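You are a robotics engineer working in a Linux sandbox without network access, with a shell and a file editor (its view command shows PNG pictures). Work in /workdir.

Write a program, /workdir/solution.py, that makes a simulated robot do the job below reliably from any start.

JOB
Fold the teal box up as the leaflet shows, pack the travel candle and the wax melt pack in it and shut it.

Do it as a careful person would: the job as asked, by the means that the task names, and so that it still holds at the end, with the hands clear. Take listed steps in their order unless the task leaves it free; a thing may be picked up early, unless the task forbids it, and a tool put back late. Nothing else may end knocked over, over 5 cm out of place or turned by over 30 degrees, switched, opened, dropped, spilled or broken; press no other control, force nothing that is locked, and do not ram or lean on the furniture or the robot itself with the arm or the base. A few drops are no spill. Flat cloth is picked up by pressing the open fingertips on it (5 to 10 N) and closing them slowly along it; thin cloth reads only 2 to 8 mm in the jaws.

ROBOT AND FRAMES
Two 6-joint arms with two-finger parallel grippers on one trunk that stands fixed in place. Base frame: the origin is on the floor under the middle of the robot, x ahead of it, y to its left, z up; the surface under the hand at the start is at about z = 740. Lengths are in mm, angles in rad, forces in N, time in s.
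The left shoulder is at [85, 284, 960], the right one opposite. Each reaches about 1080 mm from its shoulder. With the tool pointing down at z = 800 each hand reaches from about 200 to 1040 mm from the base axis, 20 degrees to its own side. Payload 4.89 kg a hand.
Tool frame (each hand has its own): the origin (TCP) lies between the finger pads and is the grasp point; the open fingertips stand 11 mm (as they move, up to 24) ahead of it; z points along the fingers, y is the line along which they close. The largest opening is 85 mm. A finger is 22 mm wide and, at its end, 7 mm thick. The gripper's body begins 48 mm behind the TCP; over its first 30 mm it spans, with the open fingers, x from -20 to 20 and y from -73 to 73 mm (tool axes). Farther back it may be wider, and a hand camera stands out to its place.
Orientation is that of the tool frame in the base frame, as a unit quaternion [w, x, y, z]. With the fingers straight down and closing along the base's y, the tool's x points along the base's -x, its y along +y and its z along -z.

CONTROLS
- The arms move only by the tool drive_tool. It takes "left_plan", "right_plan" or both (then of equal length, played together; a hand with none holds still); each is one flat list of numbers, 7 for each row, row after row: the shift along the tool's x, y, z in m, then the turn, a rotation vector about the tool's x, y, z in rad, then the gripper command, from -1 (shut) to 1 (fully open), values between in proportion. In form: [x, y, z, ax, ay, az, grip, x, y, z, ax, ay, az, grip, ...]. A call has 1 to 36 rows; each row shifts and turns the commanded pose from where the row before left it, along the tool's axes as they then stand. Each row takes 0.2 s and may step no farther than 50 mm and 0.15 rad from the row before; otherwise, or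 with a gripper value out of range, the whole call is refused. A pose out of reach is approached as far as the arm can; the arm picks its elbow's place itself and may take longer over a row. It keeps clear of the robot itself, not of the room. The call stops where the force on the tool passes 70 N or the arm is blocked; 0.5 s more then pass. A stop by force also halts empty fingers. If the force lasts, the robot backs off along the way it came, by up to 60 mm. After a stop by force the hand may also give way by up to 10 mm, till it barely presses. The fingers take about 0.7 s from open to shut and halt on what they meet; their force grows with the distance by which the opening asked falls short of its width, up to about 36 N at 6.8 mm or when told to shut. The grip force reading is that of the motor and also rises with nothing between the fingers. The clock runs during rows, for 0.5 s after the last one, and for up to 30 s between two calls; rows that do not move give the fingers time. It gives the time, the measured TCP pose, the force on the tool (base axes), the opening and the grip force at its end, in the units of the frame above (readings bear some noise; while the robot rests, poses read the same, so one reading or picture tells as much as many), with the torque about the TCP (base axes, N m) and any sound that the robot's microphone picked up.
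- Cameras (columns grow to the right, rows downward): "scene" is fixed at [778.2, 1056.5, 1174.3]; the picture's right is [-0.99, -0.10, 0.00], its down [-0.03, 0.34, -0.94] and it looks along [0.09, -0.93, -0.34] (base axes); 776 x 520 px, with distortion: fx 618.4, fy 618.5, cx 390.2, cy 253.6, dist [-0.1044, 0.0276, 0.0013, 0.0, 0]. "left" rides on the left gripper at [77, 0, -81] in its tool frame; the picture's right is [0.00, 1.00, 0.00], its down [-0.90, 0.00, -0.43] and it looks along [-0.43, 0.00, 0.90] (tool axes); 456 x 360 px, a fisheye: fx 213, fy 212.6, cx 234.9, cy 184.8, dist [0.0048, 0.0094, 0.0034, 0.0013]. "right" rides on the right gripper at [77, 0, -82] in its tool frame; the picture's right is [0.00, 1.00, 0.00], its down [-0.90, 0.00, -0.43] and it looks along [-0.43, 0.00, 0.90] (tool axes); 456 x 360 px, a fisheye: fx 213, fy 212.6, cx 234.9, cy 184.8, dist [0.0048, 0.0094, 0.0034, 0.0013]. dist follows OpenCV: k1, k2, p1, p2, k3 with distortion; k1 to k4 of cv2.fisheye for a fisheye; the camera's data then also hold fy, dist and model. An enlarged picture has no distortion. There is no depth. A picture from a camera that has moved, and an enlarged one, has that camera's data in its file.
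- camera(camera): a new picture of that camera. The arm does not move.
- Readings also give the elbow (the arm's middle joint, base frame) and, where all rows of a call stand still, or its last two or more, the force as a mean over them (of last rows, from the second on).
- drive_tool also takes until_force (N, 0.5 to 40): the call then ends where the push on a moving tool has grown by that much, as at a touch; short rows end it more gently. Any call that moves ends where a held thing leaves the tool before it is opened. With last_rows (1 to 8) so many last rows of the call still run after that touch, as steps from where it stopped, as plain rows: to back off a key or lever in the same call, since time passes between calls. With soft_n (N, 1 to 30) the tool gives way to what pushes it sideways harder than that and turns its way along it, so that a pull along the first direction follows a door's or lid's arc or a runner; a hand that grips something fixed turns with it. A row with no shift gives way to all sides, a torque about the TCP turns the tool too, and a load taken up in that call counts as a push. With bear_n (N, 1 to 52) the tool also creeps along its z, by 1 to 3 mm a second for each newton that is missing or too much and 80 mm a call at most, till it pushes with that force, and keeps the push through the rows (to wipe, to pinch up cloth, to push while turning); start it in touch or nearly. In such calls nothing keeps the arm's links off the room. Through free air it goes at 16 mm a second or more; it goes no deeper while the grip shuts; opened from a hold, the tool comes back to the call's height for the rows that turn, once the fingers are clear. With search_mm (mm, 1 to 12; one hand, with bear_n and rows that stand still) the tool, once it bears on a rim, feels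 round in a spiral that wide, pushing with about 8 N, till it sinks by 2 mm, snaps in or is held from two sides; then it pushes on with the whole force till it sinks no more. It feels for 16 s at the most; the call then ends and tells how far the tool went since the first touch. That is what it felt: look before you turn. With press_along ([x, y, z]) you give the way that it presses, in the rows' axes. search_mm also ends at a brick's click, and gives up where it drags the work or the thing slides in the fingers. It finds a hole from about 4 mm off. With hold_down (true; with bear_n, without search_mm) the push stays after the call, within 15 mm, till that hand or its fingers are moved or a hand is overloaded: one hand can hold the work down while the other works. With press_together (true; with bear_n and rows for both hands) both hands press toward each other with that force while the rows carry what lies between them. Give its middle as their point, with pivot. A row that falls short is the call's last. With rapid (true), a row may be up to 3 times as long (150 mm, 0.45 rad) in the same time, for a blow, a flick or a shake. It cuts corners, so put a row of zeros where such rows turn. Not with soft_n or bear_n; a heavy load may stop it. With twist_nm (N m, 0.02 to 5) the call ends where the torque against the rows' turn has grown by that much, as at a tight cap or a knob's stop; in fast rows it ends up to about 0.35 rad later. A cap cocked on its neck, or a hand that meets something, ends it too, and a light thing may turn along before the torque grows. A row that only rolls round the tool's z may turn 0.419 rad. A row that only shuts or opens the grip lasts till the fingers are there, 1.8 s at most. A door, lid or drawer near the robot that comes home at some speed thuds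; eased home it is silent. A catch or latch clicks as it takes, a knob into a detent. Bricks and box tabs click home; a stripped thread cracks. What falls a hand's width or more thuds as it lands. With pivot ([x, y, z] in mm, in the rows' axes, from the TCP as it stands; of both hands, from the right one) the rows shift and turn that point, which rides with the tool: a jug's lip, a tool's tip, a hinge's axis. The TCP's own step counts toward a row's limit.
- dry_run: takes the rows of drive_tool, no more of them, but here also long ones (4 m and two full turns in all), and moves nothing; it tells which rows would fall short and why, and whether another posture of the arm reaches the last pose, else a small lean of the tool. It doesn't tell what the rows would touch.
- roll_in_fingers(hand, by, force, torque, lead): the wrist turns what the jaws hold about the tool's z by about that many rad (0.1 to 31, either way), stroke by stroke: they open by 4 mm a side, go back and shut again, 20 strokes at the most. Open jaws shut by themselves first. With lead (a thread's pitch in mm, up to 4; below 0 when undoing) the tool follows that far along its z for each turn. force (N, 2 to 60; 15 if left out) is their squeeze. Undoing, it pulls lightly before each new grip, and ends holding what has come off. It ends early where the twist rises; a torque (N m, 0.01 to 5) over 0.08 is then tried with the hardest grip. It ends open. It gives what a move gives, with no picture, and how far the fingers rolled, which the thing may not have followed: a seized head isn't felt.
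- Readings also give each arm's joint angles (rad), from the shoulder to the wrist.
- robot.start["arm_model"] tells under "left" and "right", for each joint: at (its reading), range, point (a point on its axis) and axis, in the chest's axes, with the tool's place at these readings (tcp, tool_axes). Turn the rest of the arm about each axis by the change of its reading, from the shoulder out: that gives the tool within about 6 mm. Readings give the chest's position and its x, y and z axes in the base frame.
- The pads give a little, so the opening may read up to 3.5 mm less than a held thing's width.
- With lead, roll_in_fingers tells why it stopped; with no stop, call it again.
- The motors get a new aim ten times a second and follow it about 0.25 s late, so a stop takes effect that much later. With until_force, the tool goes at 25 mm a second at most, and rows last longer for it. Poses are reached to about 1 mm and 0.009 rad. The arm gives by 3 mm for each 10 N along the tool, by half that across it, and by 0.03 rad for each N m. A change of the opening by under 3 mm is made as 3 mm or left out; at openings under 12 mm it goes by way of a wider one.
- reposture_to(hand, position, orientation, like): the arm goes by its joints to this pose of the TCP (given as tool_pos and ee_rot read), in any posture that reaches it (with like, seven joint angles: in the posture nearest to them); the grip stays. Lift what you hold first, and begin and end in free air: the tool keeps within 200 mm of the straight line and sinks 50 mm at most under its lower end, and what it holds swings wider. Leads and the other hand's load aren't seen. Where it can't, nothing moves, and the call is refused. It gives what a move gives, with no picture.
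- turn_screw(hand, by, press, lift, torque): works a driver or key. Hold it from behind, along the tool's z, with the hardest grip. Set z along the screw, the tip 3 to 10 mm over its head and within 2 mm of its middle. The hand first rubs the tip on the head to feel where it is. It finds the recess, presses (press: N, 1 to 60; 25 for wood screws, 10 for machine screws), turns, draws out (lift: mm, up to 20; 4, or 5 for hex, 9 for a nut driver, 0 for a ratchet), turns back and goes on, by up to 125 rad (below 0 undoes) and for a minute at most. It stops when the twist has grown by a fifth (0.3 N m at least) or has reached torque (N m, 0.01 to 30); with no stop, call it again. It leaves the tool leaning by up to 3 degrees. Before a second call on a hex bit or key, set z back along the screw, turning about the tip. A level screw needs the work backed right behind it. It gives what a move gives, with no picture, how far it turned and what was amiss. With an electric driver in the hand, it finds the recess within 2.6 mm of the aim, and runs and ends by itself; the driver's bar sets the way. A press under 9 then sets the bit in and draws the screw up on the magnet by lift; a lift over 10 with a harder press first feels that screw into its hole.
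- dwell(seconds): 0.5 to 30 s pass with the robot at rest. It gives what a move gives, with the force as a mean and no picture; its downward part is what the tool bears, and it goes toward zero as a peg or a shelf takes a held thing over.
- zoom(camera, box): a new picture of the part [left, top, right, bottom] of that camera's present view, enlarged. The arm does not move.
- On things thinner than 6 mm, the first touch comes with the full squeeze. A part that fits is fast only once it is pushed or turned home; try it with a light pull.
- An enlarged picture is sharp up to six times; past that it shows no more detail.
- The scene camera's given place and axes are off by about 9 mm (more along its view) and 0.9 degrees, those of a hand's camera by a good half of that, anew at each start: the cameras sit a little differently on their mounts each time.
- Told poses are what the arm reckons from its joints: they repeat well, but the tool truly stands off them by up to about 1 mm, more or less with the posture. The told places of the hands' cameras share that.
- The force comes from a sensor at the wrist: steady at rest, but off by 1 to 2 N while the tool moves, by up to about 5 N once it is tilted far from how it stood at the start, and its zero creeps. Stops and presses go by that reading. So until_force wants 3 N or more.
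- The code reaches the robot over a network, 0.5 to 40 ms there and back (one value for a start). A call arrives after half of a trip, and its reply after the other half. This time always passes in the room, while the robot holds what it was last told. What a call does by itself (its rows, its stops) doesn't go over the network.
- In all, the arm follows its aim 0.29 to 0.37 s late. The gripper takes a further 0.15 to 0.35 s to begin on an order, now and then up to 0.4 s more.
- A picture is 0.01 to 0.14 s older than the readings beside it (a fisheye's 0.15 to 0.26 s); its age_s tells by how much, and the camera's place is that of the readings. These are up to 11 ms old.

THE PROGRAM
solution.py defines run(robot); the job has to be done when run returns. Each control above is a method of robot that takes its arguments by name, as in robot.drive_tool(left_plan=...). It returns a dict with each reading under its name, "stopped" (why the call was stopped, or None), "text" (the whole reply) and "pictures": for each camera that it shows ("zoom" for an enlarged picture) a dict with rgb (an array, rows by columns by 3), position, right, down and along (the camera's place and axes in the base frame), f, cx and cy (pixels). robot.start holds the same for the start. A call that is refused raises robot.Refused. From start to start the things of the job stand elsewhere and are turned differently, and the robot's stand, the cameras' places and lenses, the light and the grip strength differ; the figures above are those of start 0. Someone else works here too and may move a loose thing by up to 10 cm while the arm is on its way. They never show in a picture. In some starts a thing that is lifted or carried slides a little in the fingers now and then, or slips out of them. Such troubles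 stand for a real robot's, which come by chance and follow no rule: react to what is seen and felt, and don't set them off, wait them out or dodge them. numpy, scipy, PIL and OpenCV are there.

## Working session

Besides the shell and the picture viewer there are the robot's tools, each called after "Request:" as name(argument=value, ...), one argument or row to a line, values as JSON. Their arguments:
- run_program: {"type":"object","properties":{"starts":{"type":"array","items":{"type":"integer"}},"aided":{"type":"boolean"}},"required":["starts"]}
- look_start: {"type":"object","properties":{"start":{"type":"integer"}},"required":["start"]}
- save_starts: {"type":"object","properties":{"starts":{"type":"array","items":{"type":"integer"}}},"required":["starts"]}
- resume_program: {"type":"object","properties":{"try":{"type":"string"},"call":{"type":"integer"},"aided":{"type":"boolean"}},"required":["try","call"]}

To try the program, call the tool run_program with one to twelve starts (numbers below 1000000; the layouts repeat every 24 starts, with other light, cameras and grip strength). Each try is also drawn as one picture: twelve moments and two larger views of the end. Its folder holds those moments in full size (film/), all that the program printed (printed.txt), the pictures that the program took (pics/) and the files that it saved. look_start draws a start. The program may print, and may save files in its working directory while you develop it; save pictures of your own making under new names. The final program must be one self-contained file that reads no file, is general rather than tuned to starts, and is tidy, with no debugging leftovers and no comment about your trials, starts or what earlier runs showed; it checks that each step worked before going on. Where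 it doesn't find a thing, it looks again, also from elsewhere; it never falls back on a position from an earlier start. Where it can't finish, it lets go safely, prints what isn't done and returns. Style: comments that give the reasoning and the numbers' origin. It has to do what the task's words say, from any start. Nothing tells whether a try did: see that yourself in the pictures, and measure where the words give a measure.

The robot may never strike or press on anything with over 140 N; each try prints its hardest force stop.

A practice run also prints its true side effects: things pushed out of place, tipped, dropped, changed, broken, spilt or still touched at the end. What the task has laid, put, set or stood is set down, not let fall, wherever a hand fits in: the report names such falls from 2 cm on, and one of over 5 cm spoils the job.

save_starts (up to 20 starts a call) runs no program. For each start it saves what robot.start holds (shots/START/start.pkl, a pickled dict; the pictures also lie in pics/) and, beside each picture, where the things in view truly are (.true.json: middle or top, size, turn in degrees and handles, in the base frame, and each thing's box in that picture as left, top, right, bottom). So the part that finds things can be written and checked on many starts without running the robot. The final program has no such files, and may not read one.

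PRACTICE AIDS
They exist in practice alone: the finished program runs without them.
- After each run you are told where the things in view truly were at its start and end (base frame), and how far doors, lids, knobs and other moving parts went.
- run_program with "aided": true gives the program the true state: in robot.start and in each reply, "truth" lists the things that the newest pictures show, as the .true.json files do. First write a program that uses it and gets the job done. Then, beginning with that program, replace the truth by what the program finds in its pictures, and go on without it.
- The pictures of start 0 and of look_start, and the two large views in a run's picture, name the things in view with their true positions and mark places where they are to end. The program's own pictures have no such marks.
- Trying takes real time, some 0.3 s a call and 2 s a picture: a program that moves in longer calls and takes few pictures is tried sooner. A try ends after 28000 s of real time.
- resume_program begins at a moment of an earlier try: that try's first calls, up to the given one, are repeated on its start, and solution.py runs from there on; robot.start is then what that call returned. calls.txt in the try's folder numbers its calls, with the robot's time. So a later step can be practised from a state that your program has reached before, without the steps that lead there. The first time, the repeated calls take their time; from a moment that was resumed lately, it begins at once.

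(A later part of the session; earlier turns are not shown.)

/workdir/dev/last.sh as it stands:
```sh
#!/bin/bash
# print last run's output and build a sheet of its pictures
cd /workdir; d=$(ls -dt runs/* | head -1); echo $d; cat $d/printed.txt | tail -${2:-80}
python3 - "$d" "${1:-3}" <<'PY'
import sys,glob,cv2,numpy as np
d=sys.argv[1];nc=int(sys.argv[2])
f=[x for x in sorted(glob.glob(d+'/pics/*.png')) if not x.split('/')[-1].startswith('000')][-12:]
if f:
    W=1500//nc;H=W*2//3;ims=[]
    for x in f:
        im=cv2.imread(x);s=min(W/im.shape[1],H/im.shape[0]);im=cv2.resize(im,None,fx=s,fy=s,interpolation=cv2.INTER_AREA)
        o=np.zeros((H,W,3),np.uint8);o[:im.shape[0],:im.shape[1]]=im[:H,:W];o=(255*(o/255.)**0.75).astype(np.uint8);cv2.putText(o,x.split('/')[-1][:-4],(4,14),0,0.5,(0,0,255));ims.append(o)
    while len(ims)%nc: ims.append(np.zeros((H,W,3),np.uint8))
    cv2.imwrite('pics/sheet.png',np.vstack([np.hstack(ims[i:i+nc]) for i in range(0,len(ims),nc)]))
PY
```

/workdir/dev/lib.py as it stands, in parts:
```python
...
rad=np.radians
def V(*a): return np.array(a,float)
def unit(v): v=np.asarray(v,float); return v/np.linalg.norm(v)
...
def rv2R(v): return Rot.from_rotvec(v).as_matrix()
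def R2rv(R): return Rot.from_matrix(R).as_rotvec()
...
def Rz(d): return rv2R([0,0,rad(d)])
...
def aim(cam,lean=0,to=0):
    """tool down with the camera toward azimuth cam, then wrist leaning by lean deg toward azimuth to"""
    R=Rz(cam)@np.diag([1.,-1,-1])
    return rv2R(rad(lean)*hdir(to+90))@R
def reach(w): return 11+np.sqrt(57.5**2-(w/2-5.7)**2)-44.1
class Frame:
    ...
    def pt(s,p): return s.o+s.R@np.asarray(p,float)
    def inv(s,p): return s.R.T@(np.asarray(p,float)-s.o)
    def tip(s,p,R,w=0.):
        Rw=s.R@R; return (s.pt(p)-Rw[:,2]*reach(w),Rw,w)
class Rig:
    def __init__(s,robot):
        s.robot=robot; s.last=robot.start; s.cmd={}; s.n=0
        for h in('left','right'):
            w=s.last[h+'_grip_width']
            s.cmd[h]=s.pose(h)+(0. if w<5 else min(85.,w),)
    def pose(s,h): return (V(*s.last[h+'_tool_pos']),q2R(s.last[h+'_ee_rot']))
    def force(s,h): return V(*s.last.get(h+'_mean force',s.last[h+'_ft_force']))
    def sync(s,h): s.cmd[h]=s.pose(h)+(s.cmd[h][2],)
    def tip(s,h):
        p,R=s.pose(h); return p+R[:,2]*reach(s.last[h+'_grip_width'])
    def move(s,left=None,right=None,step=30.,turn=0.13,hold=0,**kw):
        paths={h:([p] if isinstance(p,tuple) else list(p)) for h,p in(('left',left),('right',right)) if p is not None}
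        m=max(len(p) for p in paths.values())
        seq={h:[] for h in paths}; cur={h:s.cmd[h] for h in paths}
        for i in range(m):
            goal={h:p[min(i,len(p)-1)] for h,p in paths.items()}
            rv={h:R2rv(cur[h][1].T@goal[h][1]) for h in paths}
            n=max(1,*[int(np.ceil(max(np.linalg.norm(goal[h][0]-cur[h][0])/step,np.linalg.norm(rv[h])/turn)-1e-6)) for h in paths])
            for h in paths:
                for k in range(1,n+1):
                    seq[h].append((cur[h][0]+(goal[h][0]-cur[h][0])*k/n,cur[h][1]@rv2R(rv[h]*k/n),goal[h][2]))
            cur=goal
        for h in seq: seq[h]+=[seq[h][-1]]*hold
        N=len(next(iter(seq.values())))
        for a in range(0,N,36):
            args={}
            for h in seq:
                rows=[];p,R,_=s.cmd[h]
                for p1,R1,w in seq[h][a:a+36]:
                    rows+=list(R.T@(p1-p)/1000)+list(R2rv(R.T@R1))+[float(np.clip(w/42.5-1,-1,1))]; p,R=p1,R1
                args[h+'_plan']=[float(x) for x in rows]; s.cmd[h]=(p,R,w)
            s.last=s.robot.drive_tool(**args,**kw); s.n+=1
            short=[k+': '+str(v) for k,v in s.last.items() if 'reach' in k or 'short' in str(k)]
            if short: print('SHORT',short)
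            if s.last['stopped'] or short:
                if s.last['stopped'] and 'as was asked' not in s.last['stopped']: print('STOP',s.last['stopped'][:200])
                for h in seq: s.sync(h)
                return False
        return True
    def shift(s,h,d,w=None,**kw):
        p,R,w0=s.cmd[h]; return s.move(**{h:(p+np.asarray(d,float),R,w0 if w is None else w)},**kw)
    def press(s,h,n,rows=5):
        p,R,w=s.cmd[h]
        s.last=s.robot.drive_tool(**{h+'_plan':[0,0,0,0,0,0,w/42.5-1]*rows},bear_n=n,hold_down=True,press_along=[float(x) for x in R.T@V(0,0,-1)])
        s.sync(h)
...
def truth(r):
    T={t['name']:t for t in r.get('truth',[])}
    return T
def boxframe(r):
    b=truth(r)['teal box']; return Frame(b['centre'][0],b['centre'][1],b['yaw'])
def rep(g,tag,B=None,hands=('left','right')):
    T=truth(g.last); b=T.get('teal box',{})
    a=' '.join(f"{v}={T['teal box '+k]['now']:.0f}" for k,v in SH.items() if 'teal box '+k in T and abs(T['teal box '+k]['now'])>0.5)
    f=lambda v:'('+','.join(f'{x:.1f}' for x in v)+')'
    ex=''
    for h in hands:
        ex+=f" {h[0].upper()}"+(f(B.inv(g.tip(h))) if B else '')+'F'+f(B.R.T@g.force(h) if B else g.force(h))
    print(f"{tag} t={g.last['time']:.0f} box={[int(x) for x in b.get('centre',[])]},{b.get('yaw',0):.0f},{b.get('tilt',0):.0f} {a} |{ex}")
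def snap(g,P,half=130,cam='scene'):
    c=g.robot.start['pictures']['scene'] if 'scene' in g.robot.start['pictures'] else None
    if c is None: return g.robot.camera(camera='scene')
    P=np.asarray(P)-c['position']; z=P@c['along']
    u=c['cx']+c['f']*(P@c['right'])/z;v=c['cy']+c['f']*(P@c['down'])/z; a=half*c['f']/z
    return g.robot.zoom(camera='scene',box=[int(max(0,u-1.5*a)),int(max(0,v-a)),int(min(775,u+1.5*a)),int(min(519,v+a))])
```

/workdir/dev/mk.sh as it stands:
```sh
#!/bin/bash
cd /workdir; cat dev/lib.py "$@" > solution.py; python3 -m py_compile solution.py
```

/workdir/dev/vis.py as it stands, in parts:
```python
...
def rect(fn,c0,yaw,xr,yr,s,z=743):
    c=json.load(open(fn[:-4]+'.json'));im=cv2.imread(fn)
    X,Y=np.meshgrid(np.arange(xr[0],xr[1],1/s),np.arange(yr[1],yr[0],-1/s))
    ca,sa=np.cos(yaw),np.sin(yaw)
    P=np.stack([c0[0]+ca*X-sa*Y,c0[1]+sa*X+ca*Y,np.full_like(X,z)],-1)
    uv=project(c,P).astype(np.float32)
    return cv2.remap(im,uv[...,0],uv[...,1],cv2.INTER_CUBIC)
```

```bash
cd /workdir
cat > dev/kin.py <<'EOF'
import sys; sys.path.insert(0,'/workdir/dev')
from lib import *
class Arm:
    def __init__(s,m,chest=V(0,0,960)):
        k=[0,1,3,4,5,6]
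        s.at=np.array(m['at'])[k]; s.rng=np.array(m['range'])[k]; s.pt=np.array(m['point'])[k]+chest
        s.ax=np.array([unit(m['axis'][i]) for i in k]); s.tcp=V(*m['tcp'])+chest
        s.R0=Rot.from_matrix(np.array(m['tool_axes']).T).as_matrix()
    def fk(s,q):
        R=np.eye(3);t=np.zeros(3);P=[];A=[]
        for i in range(6):
            P.append(R@s.pt[i]+t);A.append(R@s.ax[i])
            Ri=rv2R(s.ax[i]*(q[i]-s.at[i])); t=R@(s.pt[i]-Ri@s.pt[i])+t; R=R@Ri
        return R@s.tcp+t,R@s.R0,np.array(P),np.array(A)
    def ik(s,p,R,q=None,it=60):
        q=(s.at if q is None else q).copy()
        for _ in range(it):
            p0,R0,P,A=s.fk(q); e=np.r_[(p-p0)/300,R2rv(R@R0.T)]
            if np.abs(e).max()<5e-4: return q,True
            J=np.vstack([np.cross(A,p0-P).T/300,A.T])
            d=J.T@np.linalg.solve(J@J.T+1e-4*np.eye(6),e); d*=min(1,0.3/np.abs(d).max())
            q=np.clip(q+d,s.rng[:,0],s.rng[:,1])
        return q,False
    def balls(s,q,w=0):
        p,R,P,A=s.fk(q); out=[]
        def cap(a,b,r):
            n=max(2,int(np.linalg.norm(b-a)/(r*.5))+1)
            for t in np.linspace(0,1,n): out.append(np.r_[a+(b-a)*t,r])
        cap(P[2],P[3],45); cap(P[3]+unit(P[3]-P[4])*15,P[4]-unit(P[3]-P[4])*-0,45)
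        wc=p-R[:,2]*242; cap(P[4]+unit(P[4]-wc)*20,wc,45); cap(wc-R[:,2]*15,p-R[:,2]*105,43)
        T=lambda *v:p+R@V(*v); tip=reach(w)
        for sg in(1,-1):
            cap(T(0,sg*(w/2+3),tip-8),T(0,sg*(w/2+3),tip-37),9)
            cap(T(0,sg*(w/2+17),tip-50),T(0,sg*48,-72),16)
        cap(T(0,0,-75),T(0,0,-100),32); cap(T(84,0,-94),T(40,0,-120),20)
        return np.array(out)
def gap(a,b): return (np.linalg.norm(a[:,None,:3]-b[None,:,:3],axis=2)-a[:,None,3]-b[None,:,3]).min()
_d=pickle.load(open('/workdir/shots/0/start.pkl','rb'))
ARM={h:Arm(_d['arm_model'][h]) for h in('left','right')}
def check(L,Rr,q=None):
    o={};b={}
    for h,t in(('left',L),('right',Rr)):
        qq,ok=ARM[h].ik(t[0],t[1],None if q is None else q[h]); o[h]=qq; b[h]=ARM[h].balls(qq,t[2]); o[h+'ok']=ok
    o['gap']=gap(b['left'],b['right']); o['low']=min((b[h][:,2]-b[h][:,3]).min() for h in b)-740
    return o
EOF
python3 - <<'EOF'
import sys; sys.path.insert(0,'/workdir/dev')
from kin import *
for edge in (470,620):
  for phi in range(-90,91,30):
    C=Frame(edge+80,-30,-90+phi); B=Frame(*C.pt([0,-50,0])[:2],C.yaw)
    o=check(B.tip([-111,117,1],aim(180)),B.tip([111,117,1],aim(0)))
    print(edge,phi,o['leftok'],o['rightok'],round(o['gap']),o['left'].round(2),o['right'].round(2))
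import json
for s in (15,):
    from vis import *
    cv2.imwrite('pics/a.png',np.hstack([rect(f'shots/{s}/pics/000_{c}.png',[0,0],-np.pi/2,(-300,400),(400,1000),1,740) for c in ('left','right')]))
EOF
```

```text
470 -90 True True 44 [ 0.54  0.95  1.16  2.11  1.57 -2.6 ] [0.43 0.44 2.17 2.61 1.57 0.43]
470 -60 True True 94 [ 0.46  0.89  1.27  2.17  1.57 -2.16] [ 0.31  0.46  2.14  2.59  1.57 -0.22]
470 -30 True True 130 [ 0.38  0.79  1.47  2.27  1.57 -1.71] [ 0.24  0.53  2.    2.53  1.57 -0.8 ]
470 0 True True 132 [ 0.34  0.68  1.7   2.38  1.57 -1.23] [ 0.25  0.63  1.79  2.43  1.57 -1.32]
470 30 True True 127 [ 0.35  0.57  1.91  2.48  1.57 -0.7 ] [ 0.3   0.74  1.58  2.32  1.57 -1.79]
470 60 True True 85 [ 0.42  0.51  2.04  2.54  1.57 -0.11] [ 0.38  0.82  1.41  2.23  1.57 -2.24]
470 90 True False 37 [0.54 0.5  2.05 2.55 1.57 0.54] [0.47 0.87 1.32 2.19 1.57 3.05]
620 -90 True True 36 [ 0.46  1.34  0.37  1.7   1.57 -2.69] [0.33 0.63 1.8  2.43 1.57 0.33]
620 -60 True True 85 [ 0.38  1.24  0.57  1.81  1.57 -2.24] [ 0.24  0.66  1.74  2.4   1.57 -0.29]
620 -30 True True 127 [ 0.32  1.08  0.89  1.97  1.57 -1.78] [ 0.19  0.75  1.56  2.31  1.57 -0.86]
620 0 True True 132 [ 0.28  0.93  1.2   2.13  1.57 -1.3 ] [ 0.2   0.88  1.3   2.18  1.57 -1.37]
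620 30 True True 124 [ 0.27  0.8   1.47  2.26  1.57 -0.77] [ 0.25  1.01  1.03  2.04  1.57 -1.85]
620 60 True True 78 [ 0.33  0.71  1.64  2.35  1.57 -0.2 ] [ 0.32  1.13  0.79  1.92  1.57 -2.3 ]
620 90 True False 30 [0.42 0.68 1.7  2.38 1.57 0.42] [0.39 1.18 0.68 1.86 1.57 3.05]
```

View /workdir/pics/a.png

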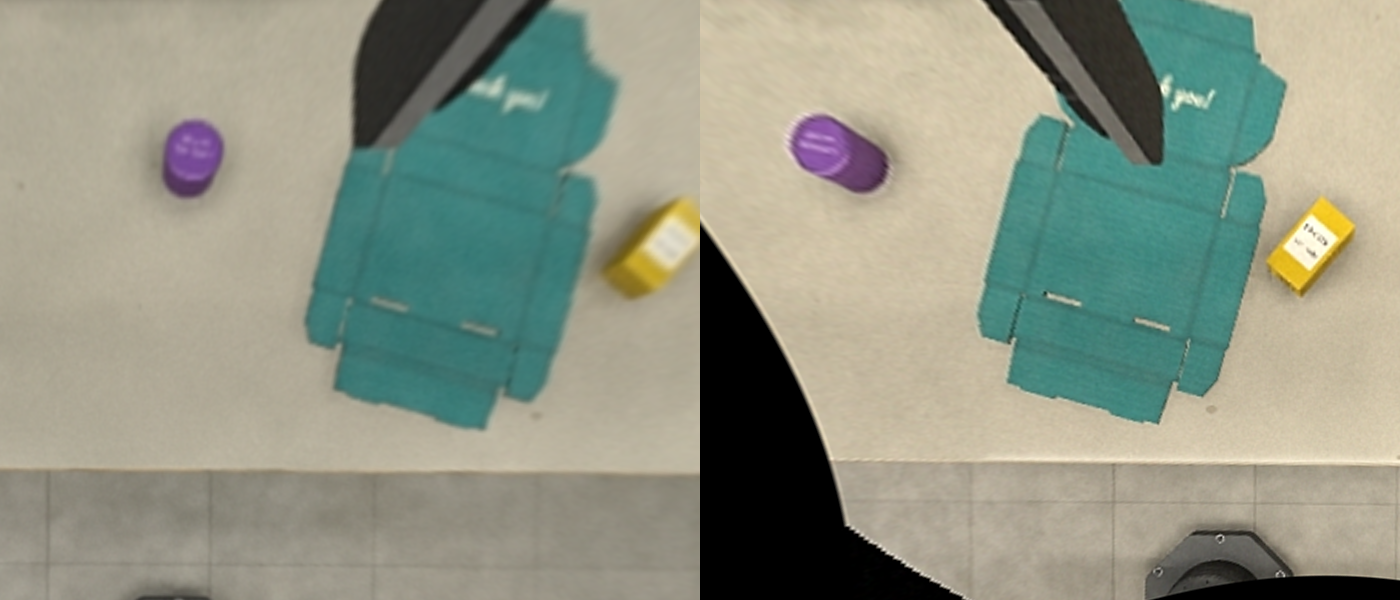

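```bash
cd /workdir; cat > dev/steps.py <<'EOF'
HAND={1:'right',-1:'left'}
def ang(g,n): return truth(g.last).get('teal box '+n,{}).get('now',float('nan'))
def go(g,h,*t,**kw): return g.move(**{h:list(t)},**kw)
def mark(g,tag): print('## call',g.n,tag)
def lift(g,h,dz=70):
    g.shift(h,[0,0,dz]); g.sync(h)
def cage(g,B,G):
    R={-1:aim(180),1:aim(0)}
    T=lambda F,x,z:{HAND[s]:F.tip([s*x,117.5,z],R[s]) for s in(1,-1)}
    g.move(**T(B,136,100)); g.move(**T(B,136,10)); g.sync('left'); g.sync('right')
    g.move(**T(B,136,0.6),step=5); g.move(**T(B,112,0.6),step=6); rep(g,'caged',B)
    c0,c1=B.pt([0,50,0]),G.pt([0,50,0]); P={'left':[],'right':[]}
    for t in np.linspace(0,1,12)[1:]:
        yaw=B.yaw+t*(G.yaw-B.yaw); o=c0+t*(c1-c0)-Rz(yaw)@V(0,50,0)
        for h,v in T(Frame(o[0],o[1],yaw),112,0.6).items(): P[h].append(v)
    g.move(**P,step=10,turn=0.06); rep(g,'moved',G)
    g.move(**T(G,130,0.6),step=8); g.move(**T(G,130,90)); g.sync('left'); g.sync('right')
def hold(g,B,s,x,y,n=18,lean=30):
    h=HAND[s]; R=aim(-90,lean,90-90*s)
    go(g,h,B.tip([x,y,75],R),B.tip([x,y,14],R)); g.sync(h)
    g.shift(h,[0,0,-15],until_force=5,step=4); g.press(h,n)
def away(g,B,s,y=-10):
    h=HAND[s]; p=B.inv(g.tip(h)); R=B.R.T@g.cmd[h][1]
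    go(g,h,B.tip([p[0],p[1],max(p[2],75)],R,g.cmd[h][2]),B.tip([s*150,y,90],aim(-90,30,90-90*s))); g.sync(h)
def corner(R,n):
    """the corner of the shut fingertips that leads along n"""
    return R[:,0]*11*np.clip(n@R[:,0]*8,-1,1)+R[:,1]*6*np.clip(n@R[:,1]*8,-1,1)
def pusher(E,d,n,R,s=12):
    """tip that bears on a panel with free edge E, direction d, inner normal n"""
    f=-R[:,2]
    return E-1.5*n-s*(f if f@n>0 else d)-corner(R,n)
def side(g,B,s,to=110):
    h=HAND[s]; R=aim(-90,40,90-90*s); P=[]
    for a in np.linspace(0,to,16):
        d=V(s*np.cos(rad(a)),0,np.sin(rad(a))); n=V(-s*np.sin(rad(a)),0,np.cos(rad(a)))
        P.append(pusher(V(s*81.5,-50,1.5)+41.5*d,d,n,R))
    go(g,h,B.tip(P[0]+V(s*20,0,80),R),B.tip(P[0]+V(s*20,0,0),R)); g.sync(h)
    for k in (slice(0,4),slice(4,10),slice(10,16)):
        go(g,h,*[B.tip(p,R) for p in P[k]],step=8); rep(g,'side',B,[h])
    go(g,h,B.tip(P[-1]+V(s*25,0,5),R),step=10); rep(g,'side free',B,[h])
def ear(g,B,s,e,to=112):
    h=HAND[s]; R=aim(-90,15,90-90*s); P=[]
    for a in np.linspace(-15,to,14):
        d=V(-s*np.sin(rad(a)),e*np.cos(rad(a)),0); n=V(-s*np.cos(rad(a)),-e*np.sin(rad(a)),0)
        P.append(V(s*81.5,e*61,14)+30*d-1.5*n-n*(11*abs(n[1])+6.5*abs(n[0])))
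    go(g,h,B.tip(P[0]+V(s*8,0,65),R),B.tip(P[0]+V(s*8,0,0),R)); g.sync(h)
    go(g,h,*[B.tip(p,R) for p in P],step=8); rep(g,'ear',B,[h])
    go(g,h,B.tip(P[-1]+V(0,e*20,0),R),step=10); rep(g,'ear free',B,[h])
def chain(y0,sg,lens,angs):
    """far end, direction and inner normal of a row of panels hinged along x"""
    p=V(0,y0,1.5); a=0
    for l,b in zip(lens,angs):
        a+=rad(b); d=V(0,sg*np.cos(a),np.sin(a)); p=p+l*d
    return p,d,V(0,-sg*np.sin(a),np.cos(a))
def look(g,cam):
    g.robot.camera(camera=cam)
EOF
cat > dev/e5.py <<'EOF'
def run(robot):
    g=Rig(robot); B=boxframe(robot.start)
    cage(g,B,Frame(533+25,-20,-90)); B=boxframe(g.last); mark(g,'placed')
    away(g,B,1); hold(g,B,-1,5,-5); side(g,B,1); snap(g,B.pt([0,0,30])); away(g,B,1); away(g,B,-1)
    B=boxframe(g.last)
    hold(g,B,1,-5,-5); side(g,B,-1); snap(g,B.pt([0,0,30])); away(g,B,-1); away(g,B,1); mark(g,'sides')
    B=boxframe(g.last)
    hold(g,B,1,20,5); ear(g,B,-1,-1); snap(g,B.pt([0,0,30]));away(g,B,-1); away(g,B,1)
    hold(g,B,-1,-35,15); ear(g,B,1,-1); snap(g,B.pt([0,0,30])); away(g,B,1); mark(g,'ears')
    look(g,'left');look(g,'right')
EOF
python3 - <<'EOF'
s=open('dev/lib.py').read()
s=s.replace("s.robot=robot; s.last","s.robot=Counted(robot,s); s.last").replace("; s.n+=1","")
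s=s.replace("class Rig:","""class Counted:
    def __init__(s,r,g): s.r=r; s.g=g; s.start=r.start
    def __getattr__(s,k):
        def f(**kw):
            s.g.n+=1; return getattr(s.r,k)(**kw)
        return f
class Rig:""")
s=s.replace("c=g.robot.start['pictures']['scene'] if 'scene' in g.robot.start['pictures'] else None\n    if c is None: return g.robot.camera(camera='scene')","c=g.robot.start['pictures'].get('scene') or getattr(g,'sc',None)\n    if c is None: c=g.sc=g.robot.camera(camera='scene')['pictures']['scene']")
open('dev/lib.py','w').write(s)
EOF
dev/mk.sh dev/steps.py dev/e5.py
```

```text
(no output)
```

Request:
run_program(
  starts=[15],
  aided=true,
)

```text
start 15: the program ran to its end; ended at 93 s after 49 calls; force stops 2, the hardest at 70 N; side effects: gift post is still touched; picture: runs/013_start15/film.png
truly, at the start (base frame, mm): teal box middle [735.0, -130.0, 741.0], turned -105.0 degrees; travel candle middle [817.0, 123.0, 754.0], turned 78.0 degrees; teal box inside top [737.0, -131.0, 743.0], turned -105.0 degrees; wax melt pack middle [739.0, -315.0, 751.0], turned -130.0 degrees; teal box right side middle [709.0, -229.0, 741.0], turned to 0.0 degrees (shut 90.0, open 0.0); teal box right front ear middle [625.0, -207.0, 741.0], turned to -0.0 degrees (shut 90.0, open 0.0); teal box right back ear middle [790.0, -250.0, 741.0], turned to 0.0 degrees (shut 90.0, open 0.0); teal box front wall middle [653.0, -109.0, 741.0], turned to -0.0 degrees (shut 90.0, open 0.0); teal box wall top middle [630.0, -103.0, 741.0], turned to -0.0 degrees (shut 90.0, open 0.0); teal box right lid wing middle [873.0, -262.0, 741.0], turned to 0.0 degrees (shut 90.0, open 0.0); teal box inner wall middle [607.0, -97.0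, 741.0], turned to 0.0 degrees (shut 90.0, open 0.0); teal box back wall middle [817.0, -152.0, 741.0], turned to -0.0 degrees (shut 90.0, open 0.0); teal box lid middle [894.0, -173.0, 741.0], turned to -0.0 degrees (shut 90.0, open 0.0); teal box left front ear middle [678.0, -10.0, 741.0], turned to -0.0 degrees (shut 90.0, open 0.0); teal box left side middle [761.0, -32.0, 741.0], turned to 0.0 degrees (shut 90.0, open 0.0); teal box left back ear middle [842.0, -54.0, 741.0], turned to 0.0 degrees (shut 90.0, open 0.0)
truly, at the end (base frame, mm): teal box middle [601.0, -51.0, 741.0], turned -91.0 degrees; travel candle middle [817.0, 123.0, 754.0], turned 78.0 degrees; teal box inside top [603.0, -51.0, 743.0], turned -91.0 degrees; wax melt pack middle [739.0, -315.0, 751.0], turned -130.0 degrees; teal box left side middle [604.0, 51.0, 741.0], turned to 0.0 degrees (shut 90.0, open 0.0); teal box back wall middle [686.0, -53.0, 741.0], turned to 0.0 degrees (shut 90.0, open 0.0); teal box left back ear middle [688.0, 49.0, 742.0], turned to 0.0 degrees (shut 90.0, open 0.0); teal box front wall middle [517.0, -48.0, 742.0], turned to 0.0 degrees (shut 90.0, open 0.0); teal box left front ear middle [518.0, 53.0, 742.0], turned to 0.1 degrees (shut 90.0, open 0.0); teal box right side middle [599.0, -153.0, 742.0], turned to 0.0 degrees (shut 90.0, open 0.0); teal box wall top middle [493.0, -48.0, 742.0], turned to -0.0 degrees (shut 90.0, open 0.0); teal box right front ear middle [513.0, -150.0, 742.0], turned to 0.2 degrees (shut 90.0, open 0.0); teal box right back ear middle [683.0, -155.0, 742.0], turned to 0.0 degrees (shut 90.0, open 0.0); teal box inner wall middle [469.0, -47.0, 742.0], turned to -0.0 degrees (shut 90.0, open 0.0); teal box lid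 middle [766.0, -55.0, 742.0], turned to -0.0 degrees (shut 90.0, open 0.0); teal box left lid wing middle [771.0, 37.0, 742.0], turned to 0.0 degrees (shut 90.0, open 0.0)
truly, parts that move: teal box right side turns from 90 (shut) to 0 (open) degrees: 0 at the start, 0 to 0 on the way, 0 at the end; teal box right front ear turns from 90 (shut) to 0 (open) degrees: -0 at the start, -0 to 0.2 on the way, 0.2 at the end; teal box right back ear turns from 90 (shut) to 0 (open) degrees: 0 at the start, 0 to 0 on the way, 0 at the end; teal box front wall turns from 90 (shut) to 0 (open) degrees: -0 at the start, -0 to -0 on the way, 0 at the end; teal box wall top turns from 90 (shut) to 0 (open) degrees: -0 at the start, -0 to -0 on the way, -0 at the end; teal box right lid wing turns from 90 (shut) to 0 (open) degrees: 0 at the start, 0 to 0 on the way, 0 at the end; teal box inner wall turns from 90 (shut) to 0 (open) degrees: 0 at the start, 0 to 0 on the way, -0 at the end; teal box back wall turns from 90 (shut) to 0 (open) degrees: -0 at the start, -0 to -0 on the way, 0 at the end
SHORT ['left hand out of reach, approached as far as the arm can: row 15 (row 15: joint 3 at its end (1 is at the shoulder); short by 30.0 mm and 0.122 rad)']
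SHORT ['left hand out of reach, approached as far as the arm can: row 2 (row 2: joint 3 at its end (1 is at the shoulder); short by 9.0 mm and 0.017 rad)']
SHORT ['left hand out of reach, approached as far as the arm can: row 6 (row 6: joint 3 at its end (1 is at the shoulder); short by 6.0 mm and 0.0 rad)']
SHORT ['left hand out of reach, approached as far as the arm can: row 3 (row 3: joint 3 at its end (1 is at the shoulder); short by 6.0 mm and 0.0 rad)']
caged t=8 box=[735, -130, 741],-105,0  | L(-135.2,104.9,37.4)F(-0.7,-0.2,0.1) R(128.9,117.3,23.0)F(0.2,0.1,0.9)
moved t=16 box=[600, -37, 742],-91,0  | L(-111.7,119.0,2.8)F(2.3,2.0,6.6) R(113.5,117.1,2.2)F(1.5,0.7,5.0)
## call 7 placed
STOP stopped in row 5 (right hand): the force on the tool passed its limit at 70 N (the readings are from after the stop); the commanded pose is now the measured one
side t=33 box=[601, -50, 742],-92,0  | R(119.3,-48.7,4.2)F(2.9,0.7,12.6)
side t=35 box=[601, -50, 741],-92,0  | R(100.0,-50.0,23.3)F(-1.9,0.8,4.5)
side t=37 box=[601, -50, 741],-92,0  | R(77.3,-49.3,25.3)F(-1.4,-0.1,4.0)
side free t=38 box=[601, -50, 741],-92,0  | R(102.4,-49.5,29.8)F(-2.1,0.8,5.0)
STOP stopped in row 5 (left hand): the force on the tool passed its limit at 70 N (the readings are from after the stop); the commanded pose is now the measured one
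side t=52 box=[601, -51, 742],-91,0  | L(-118.7,-48.6,4.2)F(-3.7,-0.0,4.3)
side t=54 box=[601, -51, 741],-91,0  | L(-99.0,-49.4,23.0)F(0.0,-0.7,-2.5)
side t=56 box=[601, -51, 741],-91,0  | L(-77.0,-49.8,25.2)F(0.0,-0.6,-2.3)
side free t=57 box=[601, -51, 741],-91,0  | L(-102.2,-49.7,30.2)F(1.0,-0.1,-2.6)
## call 30 sides
ear t=72 box=[601, -51, 741],-91,0  | L(-48.2,-63.2,13.9)F(-0.2,-0.8,-1.3)
ear free t=74 box=[601, -51, 741],-91,0  | L(-48.8,-82.7,13.8)F(0.0,-0.5,-1.1)
ear t=89 box=[601, -51, 741],-91,0  | R(47.7,-62.7,13.9)F(-0.6,-0.9,1.6)
ear free t=90 box=[601, -51, 741],-91,0  | R(48.5,-82.8,14.2)F(-0.9,0.5,1.2)
## call 47 ears
```

```bash
cd /workdir; dev/last.sh 3 0
```

```text
runs/013_start15
```

View /workdir/pics/sheet.png

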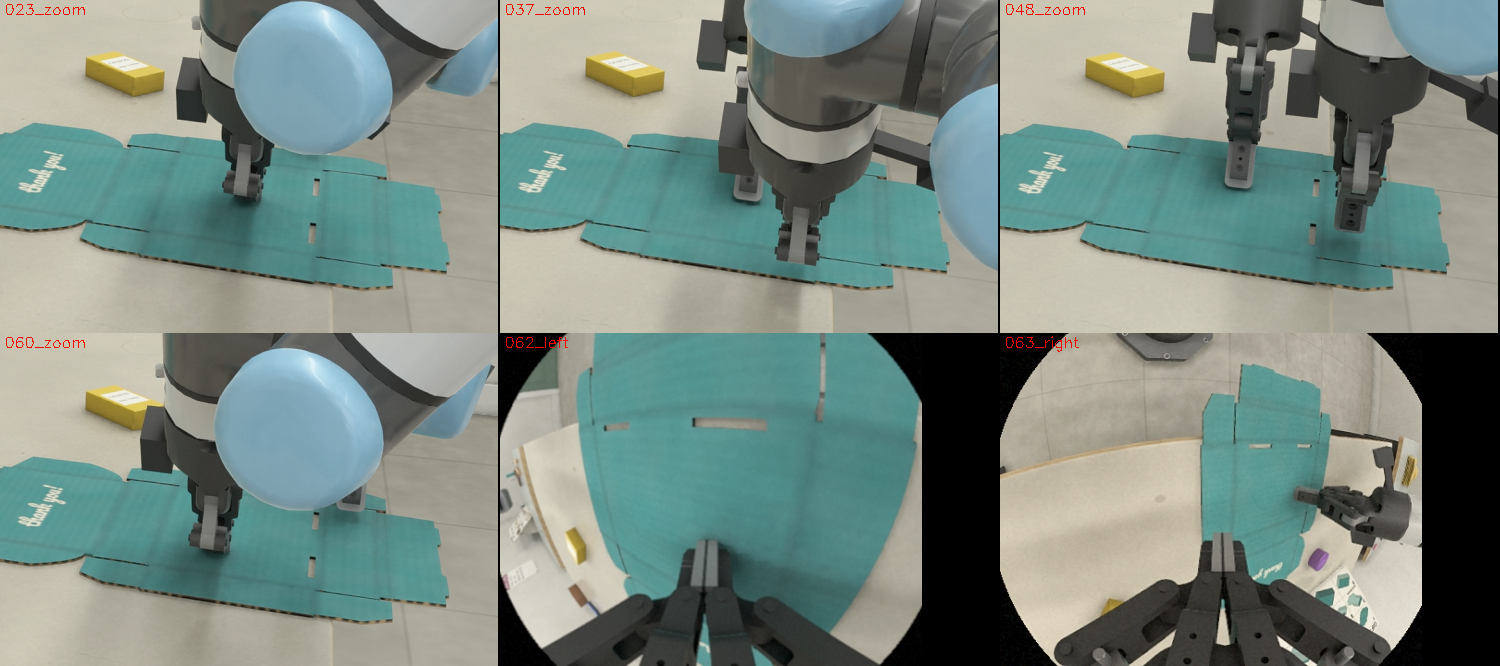

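```bash
cd /workdir
python3 - <<'EOF'
s=open('dev/lib.py').read()
s=s.replace("                for h in seq: s.sync(h)\n","                for h in seq: s.sync(h)\n                if not ('until_force' in kw and 'as was asked' in (s.last['stopped'] or '')): raise RuntimeError('move failed')\n")
open('dev/lib.py','w').write(s)
s=open('dev/kin.py').read()
s=s.replace("cap(T(84,0,-94),T(40,0,-120),20)","cap(T(84,0,-94),T(40,0,-120),20); cap(T(-52,0,-95),T(-52,0,-125),22)")
open('dev/kin.py','w').write(s)
s=open('dev/steps.py').read()
s+='''def drag(g,h,p,d):
    W=Frame(0,0,0); R=aim(180)
    go(g,h,W.tip([p[0],p[1],70],R),W.tip([p[0],p[1],12],R)); g.sync(h)
    g.shift(h,[0,0,-15],until_force=5,step=4); g.shift(h,[0,0,-4]); g.shift(h,d,step=12); lift(g,h,90)
'''
open('dev/steps.py','w').write(s)
s=open('dev/e5.py').read()
s=s.replace("    cage(g,B","    drag(g,'right',B.pt([0,50,0]),[-110,50,0]); g.shift('right',[0,-150,0]); B=boxframe(g.last); rep(g,'dragged')\n    cage(g,B")
open('dev/e5.py','w').write(s)
EOF
dev/mk.sh dev/steps.py dev/e5.py
```

```text
(no output)
```

Request:
run_program(
  starts=[15],
  aided=true,
)

```text
start 15: the program crashed; ended at 40 s after 18 calls; force stops 1, the hardest at 70 N; side effects: gift post is still touched; picture: runs/014_start15/film.png
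truly, at the start (base frame, mm): teal box middle [735.0, -130.0, 741.0], turned -105.0 degrees; travel candle middle [817.0, 123.0, 754.0], turned 78.0 degrees; teal box inside top [737.0, -131.0, 743.0], turned -105.0 degrees; wax melt pack middle [739.0, -315.0, 751.0], turned -130.0 degrees; teal box right side middle [709.0, -229.0, 741.0], turned to 0.0 degrees (shut 90.0, open 0.0); teal box right front ear middle [625.0, -207.0, 741.0], turned to -0.0 degrees (shut 90.0, open 0.0); teal box right back ear middle [790.0, -250.0, 741.0], turned to 0.0 degrees (shut 90.0, open 0.0); teal box front wall middle [653.0, -109.0, 741.0], turned to -0.0 degrees (shut 90.0, open 0.0); teal box wall top middle [630.0, -103.0, 741.0], turned to -0.0 degrees (shut 90.0, open 0.0); teal box right lid wing middle [873.0, -262.0, 741.0], turned to 0.0 degrees (shut 90.0, open 0.0); teal box inner wall middle [607.0, -97.0, 741.0], turned to 0.0 degrees (shut 90.0, open 0.0); teal box back wall middle [817.0, -152.0, 741.0], turned to -0.0 degrees (shut 90.0, open 0.0); teal box lid middle [894.0, -173.0, 741.0], turned to -0.0 degrees (shut 90.0, open 0.0); teal box left front ear middle [678.0, -10.0, 741.0], turned to -0.0 degrees (shut 90.0, open 0.0); teal box left side middle [761.0, -32.0, 741.0], turned to 0.0 degrees (shut 90.0, open 0.0); teal box left back ear middle [842.0, -54.0, 741.0], turned to 0.0 degrees (shut 90.0, open 0.0)
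truly, at the end (base frame, mm): teal box middle [583.0, -49.0, 741.0], turned -94.0 degrees; travel candle middle [817.0, 123.0, 754.0], turned 78.0 degrees; teal box inside top [584.0, -49.0, 743.0], turned -94.0 degrees; wax melt pack middle [739.0, -315.0, 751.0], turned -130.0 degrees; teal box right front ear middle [489.0, -144.0, 742.0], turned to 0.0 degrees (shut 90.0, open 0.0); teal box right side middle [575.0, -151.0, 742.0], turned to 0.0 degrees (shut 90.0, open 0.0); teal box front wall middle [498.0, -43.0, 741.0], turned to -0.0 degrees (shut 90.0, open 0.0); teal box back wall middle [667.0, -56.0, 742.0], turned to 0.0 degrees (shut 90.0, open 0.0); teal box left side middle [590.0, 53.0, 742.0], turned to 0.0 degrees (shut 90.0, open 0.0); teal box wall top middle [474.0, -41.0, 741.0], turned to -0.0 degrees (shut 90.0, open 0.0); teal box left front ear middle [504.0, 59.0, 742.0], turned to 0.0 degrees (shut 90.0, open 0.0); teal box inner wall middle [451.0, -39.0, 741.0], turned to -0.0 degrees (shut 90.0, open 0.0); teal box left back ear middle [674.0, 46.0, 742.0], turned to 0.0 degrees (shut 90.0, open 0.0); teal box right back ear middle [659.0, -157.0, 742.0], turned to 0.0 degrees (shut 90.0, open 0.0); teal box lid middle [746.0, -62.0, 742.0], turned to -0.0 degrees (shut 90.0, open 0.0); teal box left lid wing middle [756.0, 30.0, 742.0], turned to 0.0 degrees (shut 90.0, open 0.0)
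truly, parts that move: teal box right side turns from 90 (shut) to 0 (open) degrees: 0 at the start, 0 to 0 on the way, 0 at the end; teal box right front ear turns from 90 (shut) to 0 (open) degrees: -0 at the start, -0 to -0 on the way, 0 at the end; teal box right back ear turns from 90 (shut) to 0 (open) degrees: 0 at the start, 0 to 0 on the way, 0 at the end; teal box front wall turns from 90 (shut) to 0 (open) degrees: -0 at the start, -0 to -0 on the way, -0 at the end; teal box wall top turns from 90 (shut) to 0 (open) degrees: -0 at the start, -0 to -0 on the way, -0 at the end; teal box right lid wing turns from 90 (shut) to 0 (open) degrees: 0 at the start, 0 to 0 on the way, 0 at the end; teal box inner wall turns from 90 (shut) to 0 (open) degrees: 0 at the start, 0 to 0 on the way, -0 at the end; teal box back wall turns from 90 (shut) to 0 (open) degrees: -0 at the start, -0 to -0 on the way, 0 at the end
dragged t=12 box=[642, -87, 742],-106,0  | LF(-0.1,-0.1,0.0) RF(0.6,-0.4,0.4)
caged t=19 box=[642, -87, 742],-106,0  | L(-112.0,117.1,0.4)F(-0.4,-0.1,-0.2) R(112.0,116.8,0.5)F(-0.5,-0.5,0.1)
moved t=24 box=[581, -38, 742],-94,0  | L(-113.2,117.6,0.1)F(-0.3,0.2,-0.1) R(112.6,116.8,2.2)F(1.2,-0.1,3.4)
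## call 13 placed
STOP stopped in row 5 (right hand): the force on the tool passed its limit at 70 N (the readings are from after the stop); the commanded pose is now the measured one
Traceback (most recent call last):
  File "solution.py", line 164, in run
    away(g,B,1); hold(g,B,-1,5,-5); side(g,B,1); snap(g,B.pt([0,0,30])); away(g,B,1); away(g,B,-1)
                                    ~~~~^^^^^^^
  File "solution.py", line 136, in side
    go(g,h,B.tip(P[0]+V(s*20,0,80),R),B.tip(P[0]+V(s*20,0,0),R)); g.sync(h)
    ~~^^^^^^^^^^^^^^^^^^^^^^^^^^^^^^^^^^^^^^^^^^^^^^^^^^^^^^^^^^
  File "solution.py", line 102, in go
    def go(g,h,*t,**kw): return g.move(**{h:list(t)},**kw)
                                ~~~~~~^^^^^^^^^^^^^^^^^^^^
  File "solution.py", line 70, in move
    if not ('until_force' in kw and 'as was asked' in (s.last['stopped'] or '')): raise RuntimeError('move failed')
                                                                                  ^^^^^^^^^^^^^^^^^^^^^^^^^^^^^^^^^
RuntimeError: move failed
```

```bash
cd /workdir; dev/last.sh 3 0
```

```text
runs/014_start15
```

View /workdir/pics/sheet.png

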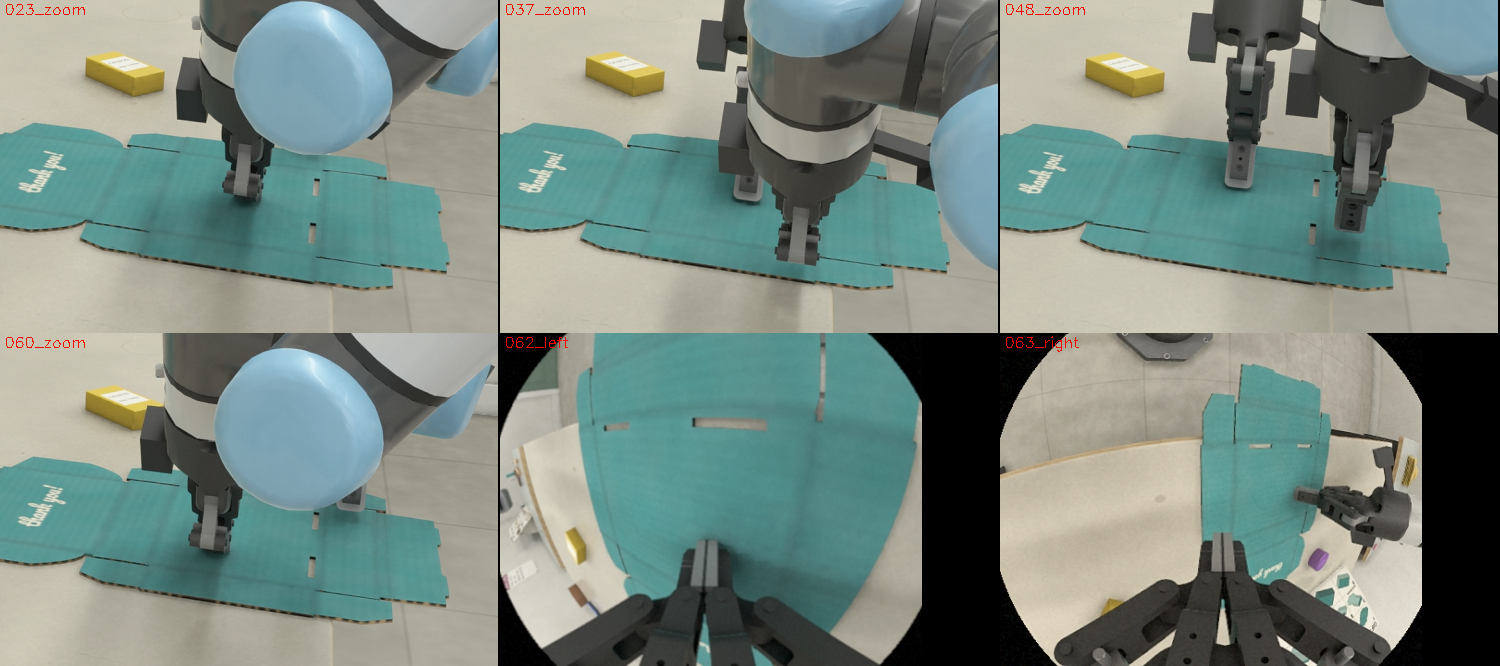

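```bash
cd /workdir
python3 - <<'EOF'
s=open('dev/steps.py').read()
s=s.replace("F.tip([s*x,117.5,z],R[s])","F.tip([s*x,165.5,z],R[s],85)").replace(",0.6)",",0.8)").replace("112,0.8","111.5,0.8")
s=s.replace("T(G,130,0.8)","T(G,128,0.8)").replace("T(G,130,90)","T(G,128,90)").replace("T(B,136,","T(B,128,")
open('dev/steps.py','w').write(s)
s=open('dev/e5.py').read()
s=s.replace("[-110,50,0]","[-160,90,0]")
open('dev/e5.py','w').write(s)
EOF
dev/mk.sh dev/steps.py dev/e5.py
```

```text
(no output)
```

Request:
run_program(
  starts=[15],
  aided=true,
)

```text
start 15: the program crashed; ended at 57 s after 29 calls; force stops 1, the hardest at 70 N; side effects: gift post is still touched; picture: runs/015_start15/film.png
truly, at the start (base frame, mm): teal box middle [735.0, -130.0, 741.0], turned -105.0 degrees; travel candle middle [817.0, 123.0, 754.0], turned 78.0 degrees; teal box inside top [737.0, -131.0, 743.0], turned -105.0 degrees; wax melt pack middle [739.0, -315.0, 751.0], turned -130.0 degrees; teal box right side middle [709.0, -229.0, 741.0], turned to 0.0 degrees (shut 90.0, open 0.0); teal box right front ear middle [625.0, -207.0, 741.0], turned to -0.0 degrees (shut 90.0, open 0.0); teal box right back ear middle [790.0, -250.0, 741.0], turned to 0.0 degrees (shut 90.0, open 0.0); teal box front wall middle [653.0, -109.0, 741.0], turned to -0.0 degrees (shut 90.0, open 0.0); teal box wall top middle [630.0, -103.0, 741.0], turned to -0.0 degrees (shut 90.0, open 0.0); teal box right lid wing middle [873.0, -262.0, 741.0], turned to 0.0 degrees (shut 90.0, open 0.0); teal box inner wall middle [607.0, -97.0, 741.0], turned to 0.0 degrees (shut 90.0, open 0.0); teal box back wall middle [817.0, -152.0, 741.0], turned to -0.0 degrees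 (shut 90.0, open 0.0); teal box lid middle [894.0, -173.0, 741.0], turned to -0.0 degrees (shut 90.0, open 0.0); teal box left front ear middle [678.0, -10.0, 741.0], turned to -0.0 degrees (shut 90.0, open 0.0); teal box left side middle [761.0, -32.0, 741.0], turned to 0.0 degrees (shut 90.0, open 0.0); teal box left back ear middle [842.0, -54.0, 741.0], turned to 0.0 degrees (shut 90.0, open 0.0)
truly, at the end (base frame, mm): teal box middle [563.0, -4.0, 741.0], turned -94.0 degrees; travel candle middle [817.0, 123.0, 754.0], turned 78.0 degrees; teal box inside top [564.0, -4.0, 743.0], turned -94.0 degrees; wax melt pack middle [739.0, -315.0, 751.0], turned -130.0 degrees; teal box left front ear middle [483.0, 103.0, 742.0], turned to 0.0 degrees (shut 90.0, open 0.0); teal box left side middle [569.0, 98.0, 742.0], turned to 0.0 degrees (shut 90.0, open 0.0); teal box front wall middle [478.0, 1.0, 741.0], turned to -0.1 degrees (shut 90.0, open 0.0); teal box right side middle [556.0, -99.0, 757.0], turned to 48.1 degrees (shut 90.0, open 0.0); teal box back wall middle [647.0, -10.0, 742.0], turned to 0.0 degrees (shut 90.0, open 0.0); teal box wall top middle [454.0, 3.0, 741.0], turned to -0.0 degrees (shut 90.0, open 0.0); teal box right front ear middle [470.0, -93.0, 757.0], turned to 0.0 degrees (shut 90.0, open 0.0); teal box right back ear middle [640.0, -105.0, 757.0], turned to 0.1 degrees (shut 90.0, open 0.0); teal box inner wall middle [431.0, 4.0, 741.0], turned to -0.0 degrees (shut 90.0, open 0.0); teal box left back ear middle [653.0, 92.0, 742.0], turned to 0.0 degrees (shut 90.0, open 0.0); teal box lid middle [726.0, -15.0, 742.0], turned to -0.0 degrees (shut 90.0, open 0.0); teal box right lid wing middle [723.0, -107.0, 742.0],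 turned to 0.0 degrees (shut 90.0, open 0.0)
truly, parts that move: teal box right side turns from 90 (shut) to 0 (open) degrees: 0 at the start, 0 to 98.5 on the way, 48.1 at the end; teal box right front ear turns from 90 (shut) to 0 (open) degrees: -0 at the start, -0 to -0 on the way, 0 at the end; teal box right back ear turns from 90 (shut) to 0 (open) degrees: 0 at the start, 0 to 0.1 on the way, 0.1 at the end; teal box front wall turns from 90 (shut) to 0 (open) degrees: -0 at the start, -0.1 to -0 on the way, -0.1 at the end; teal box wall top turns from 90 (shut) to 0 (open) degrees: -0 at the start, -0 to -0 on the way, -0 at the end; teal box right lid wing turns from 90 (shut) to 0 (open) degrees: 0 at the start, 0 to 0 on the way, 0 at the end; teal box inner wall turns from 90 (shut) to 0 (open) degrees: 0 at the start, 0 to 0 on the way, -0 at the end; teal box back wall turns from 90 (shut) to 0 (open) degrees: -0 at the start, -0 to -0 on the way, 0 at the end
dragged t=12 box=[602, -55, 742],-106,0  | LF(-0.2,0.1,0.0) RF(0.1,0.0,0.2)
caged t=20 box=[602, -54, 742],-105,0  | L(-111.4,164.8,1.7)F(-0.7,-0.0,0.2) R(111.4,165.5,0.2)F(0.2,-0.1,0.4)
moved t=23 box=[561, -16, 742],-94,0  | L(-111.7,165.2,2.2)F(0.7,1.1,1.4) R(111.1,165.7,1.4)F(0.3,-0.4,3.2)
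## call 13 placed
side t=40 box=[562, -4, 741],-94,0 RS=23 | R(120.6,-50.3,2.3)F(9.1,-0.9,3.8)
side t=42 box=[562, -4, 741],-94,0 RS=65 | R(100.8,-49.7,23.8)F(2.1,2.1,4.7)
side t=44 box=[562, -4, 741],-94,0 RS=98 | R(78.9,-49.5,26.6)F(3.1,0.5,7.2)
side free t=45 box=[562, -4, 741],-94,0 RS=62 | R(102.0,-49.9,30.2)F(-1.1,0.0,3.8)
STOP stopped in row 5 (left hand): the force on the tool passed its limit at 70 N (the readings are from after the stop); the commanded pose is now the measured one
Traceback (most recent call last):
  File "solution.py", line 166, in run
    hold(g,B,1,-5,-5); side(g,B,-1); snap(g,B.pt([0,0,30])); away(g,B,-1); away(g,B,1); mark(g,'sides')
                       ~~~~^^^^^^^^
  File "solution.py", line 136, in side
    go(g,h,B.tip(P[0]+V(s*20,0,80),R),B.tip(P[0]+V(s*20,0,0),R)); g.sync(h)
    ~~^^^^^^^^^^^^^^^^^^^^^^^^^^^^^^^^^^^^^^^^^^^^^^^^^^^^^^^^^^
  File "solution.py", line 102, in go
    def go(g,h,*t,**kw): return g.move(**{h:list(t)},**kw)
                                ~~~~~~^^^^^^^^^^^^^^^^^^^^
  File "solution.py", line 70, in move
    if not ('until_force' in kw and 'as was asked' in (s.last['stopped'] or '')): raise RuntimeError('move failed')
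                                                                                  ^^^^^^^^^^^^^^^^^^^^^^^^^^^^^^^^^
RuntimeError: move failed
```

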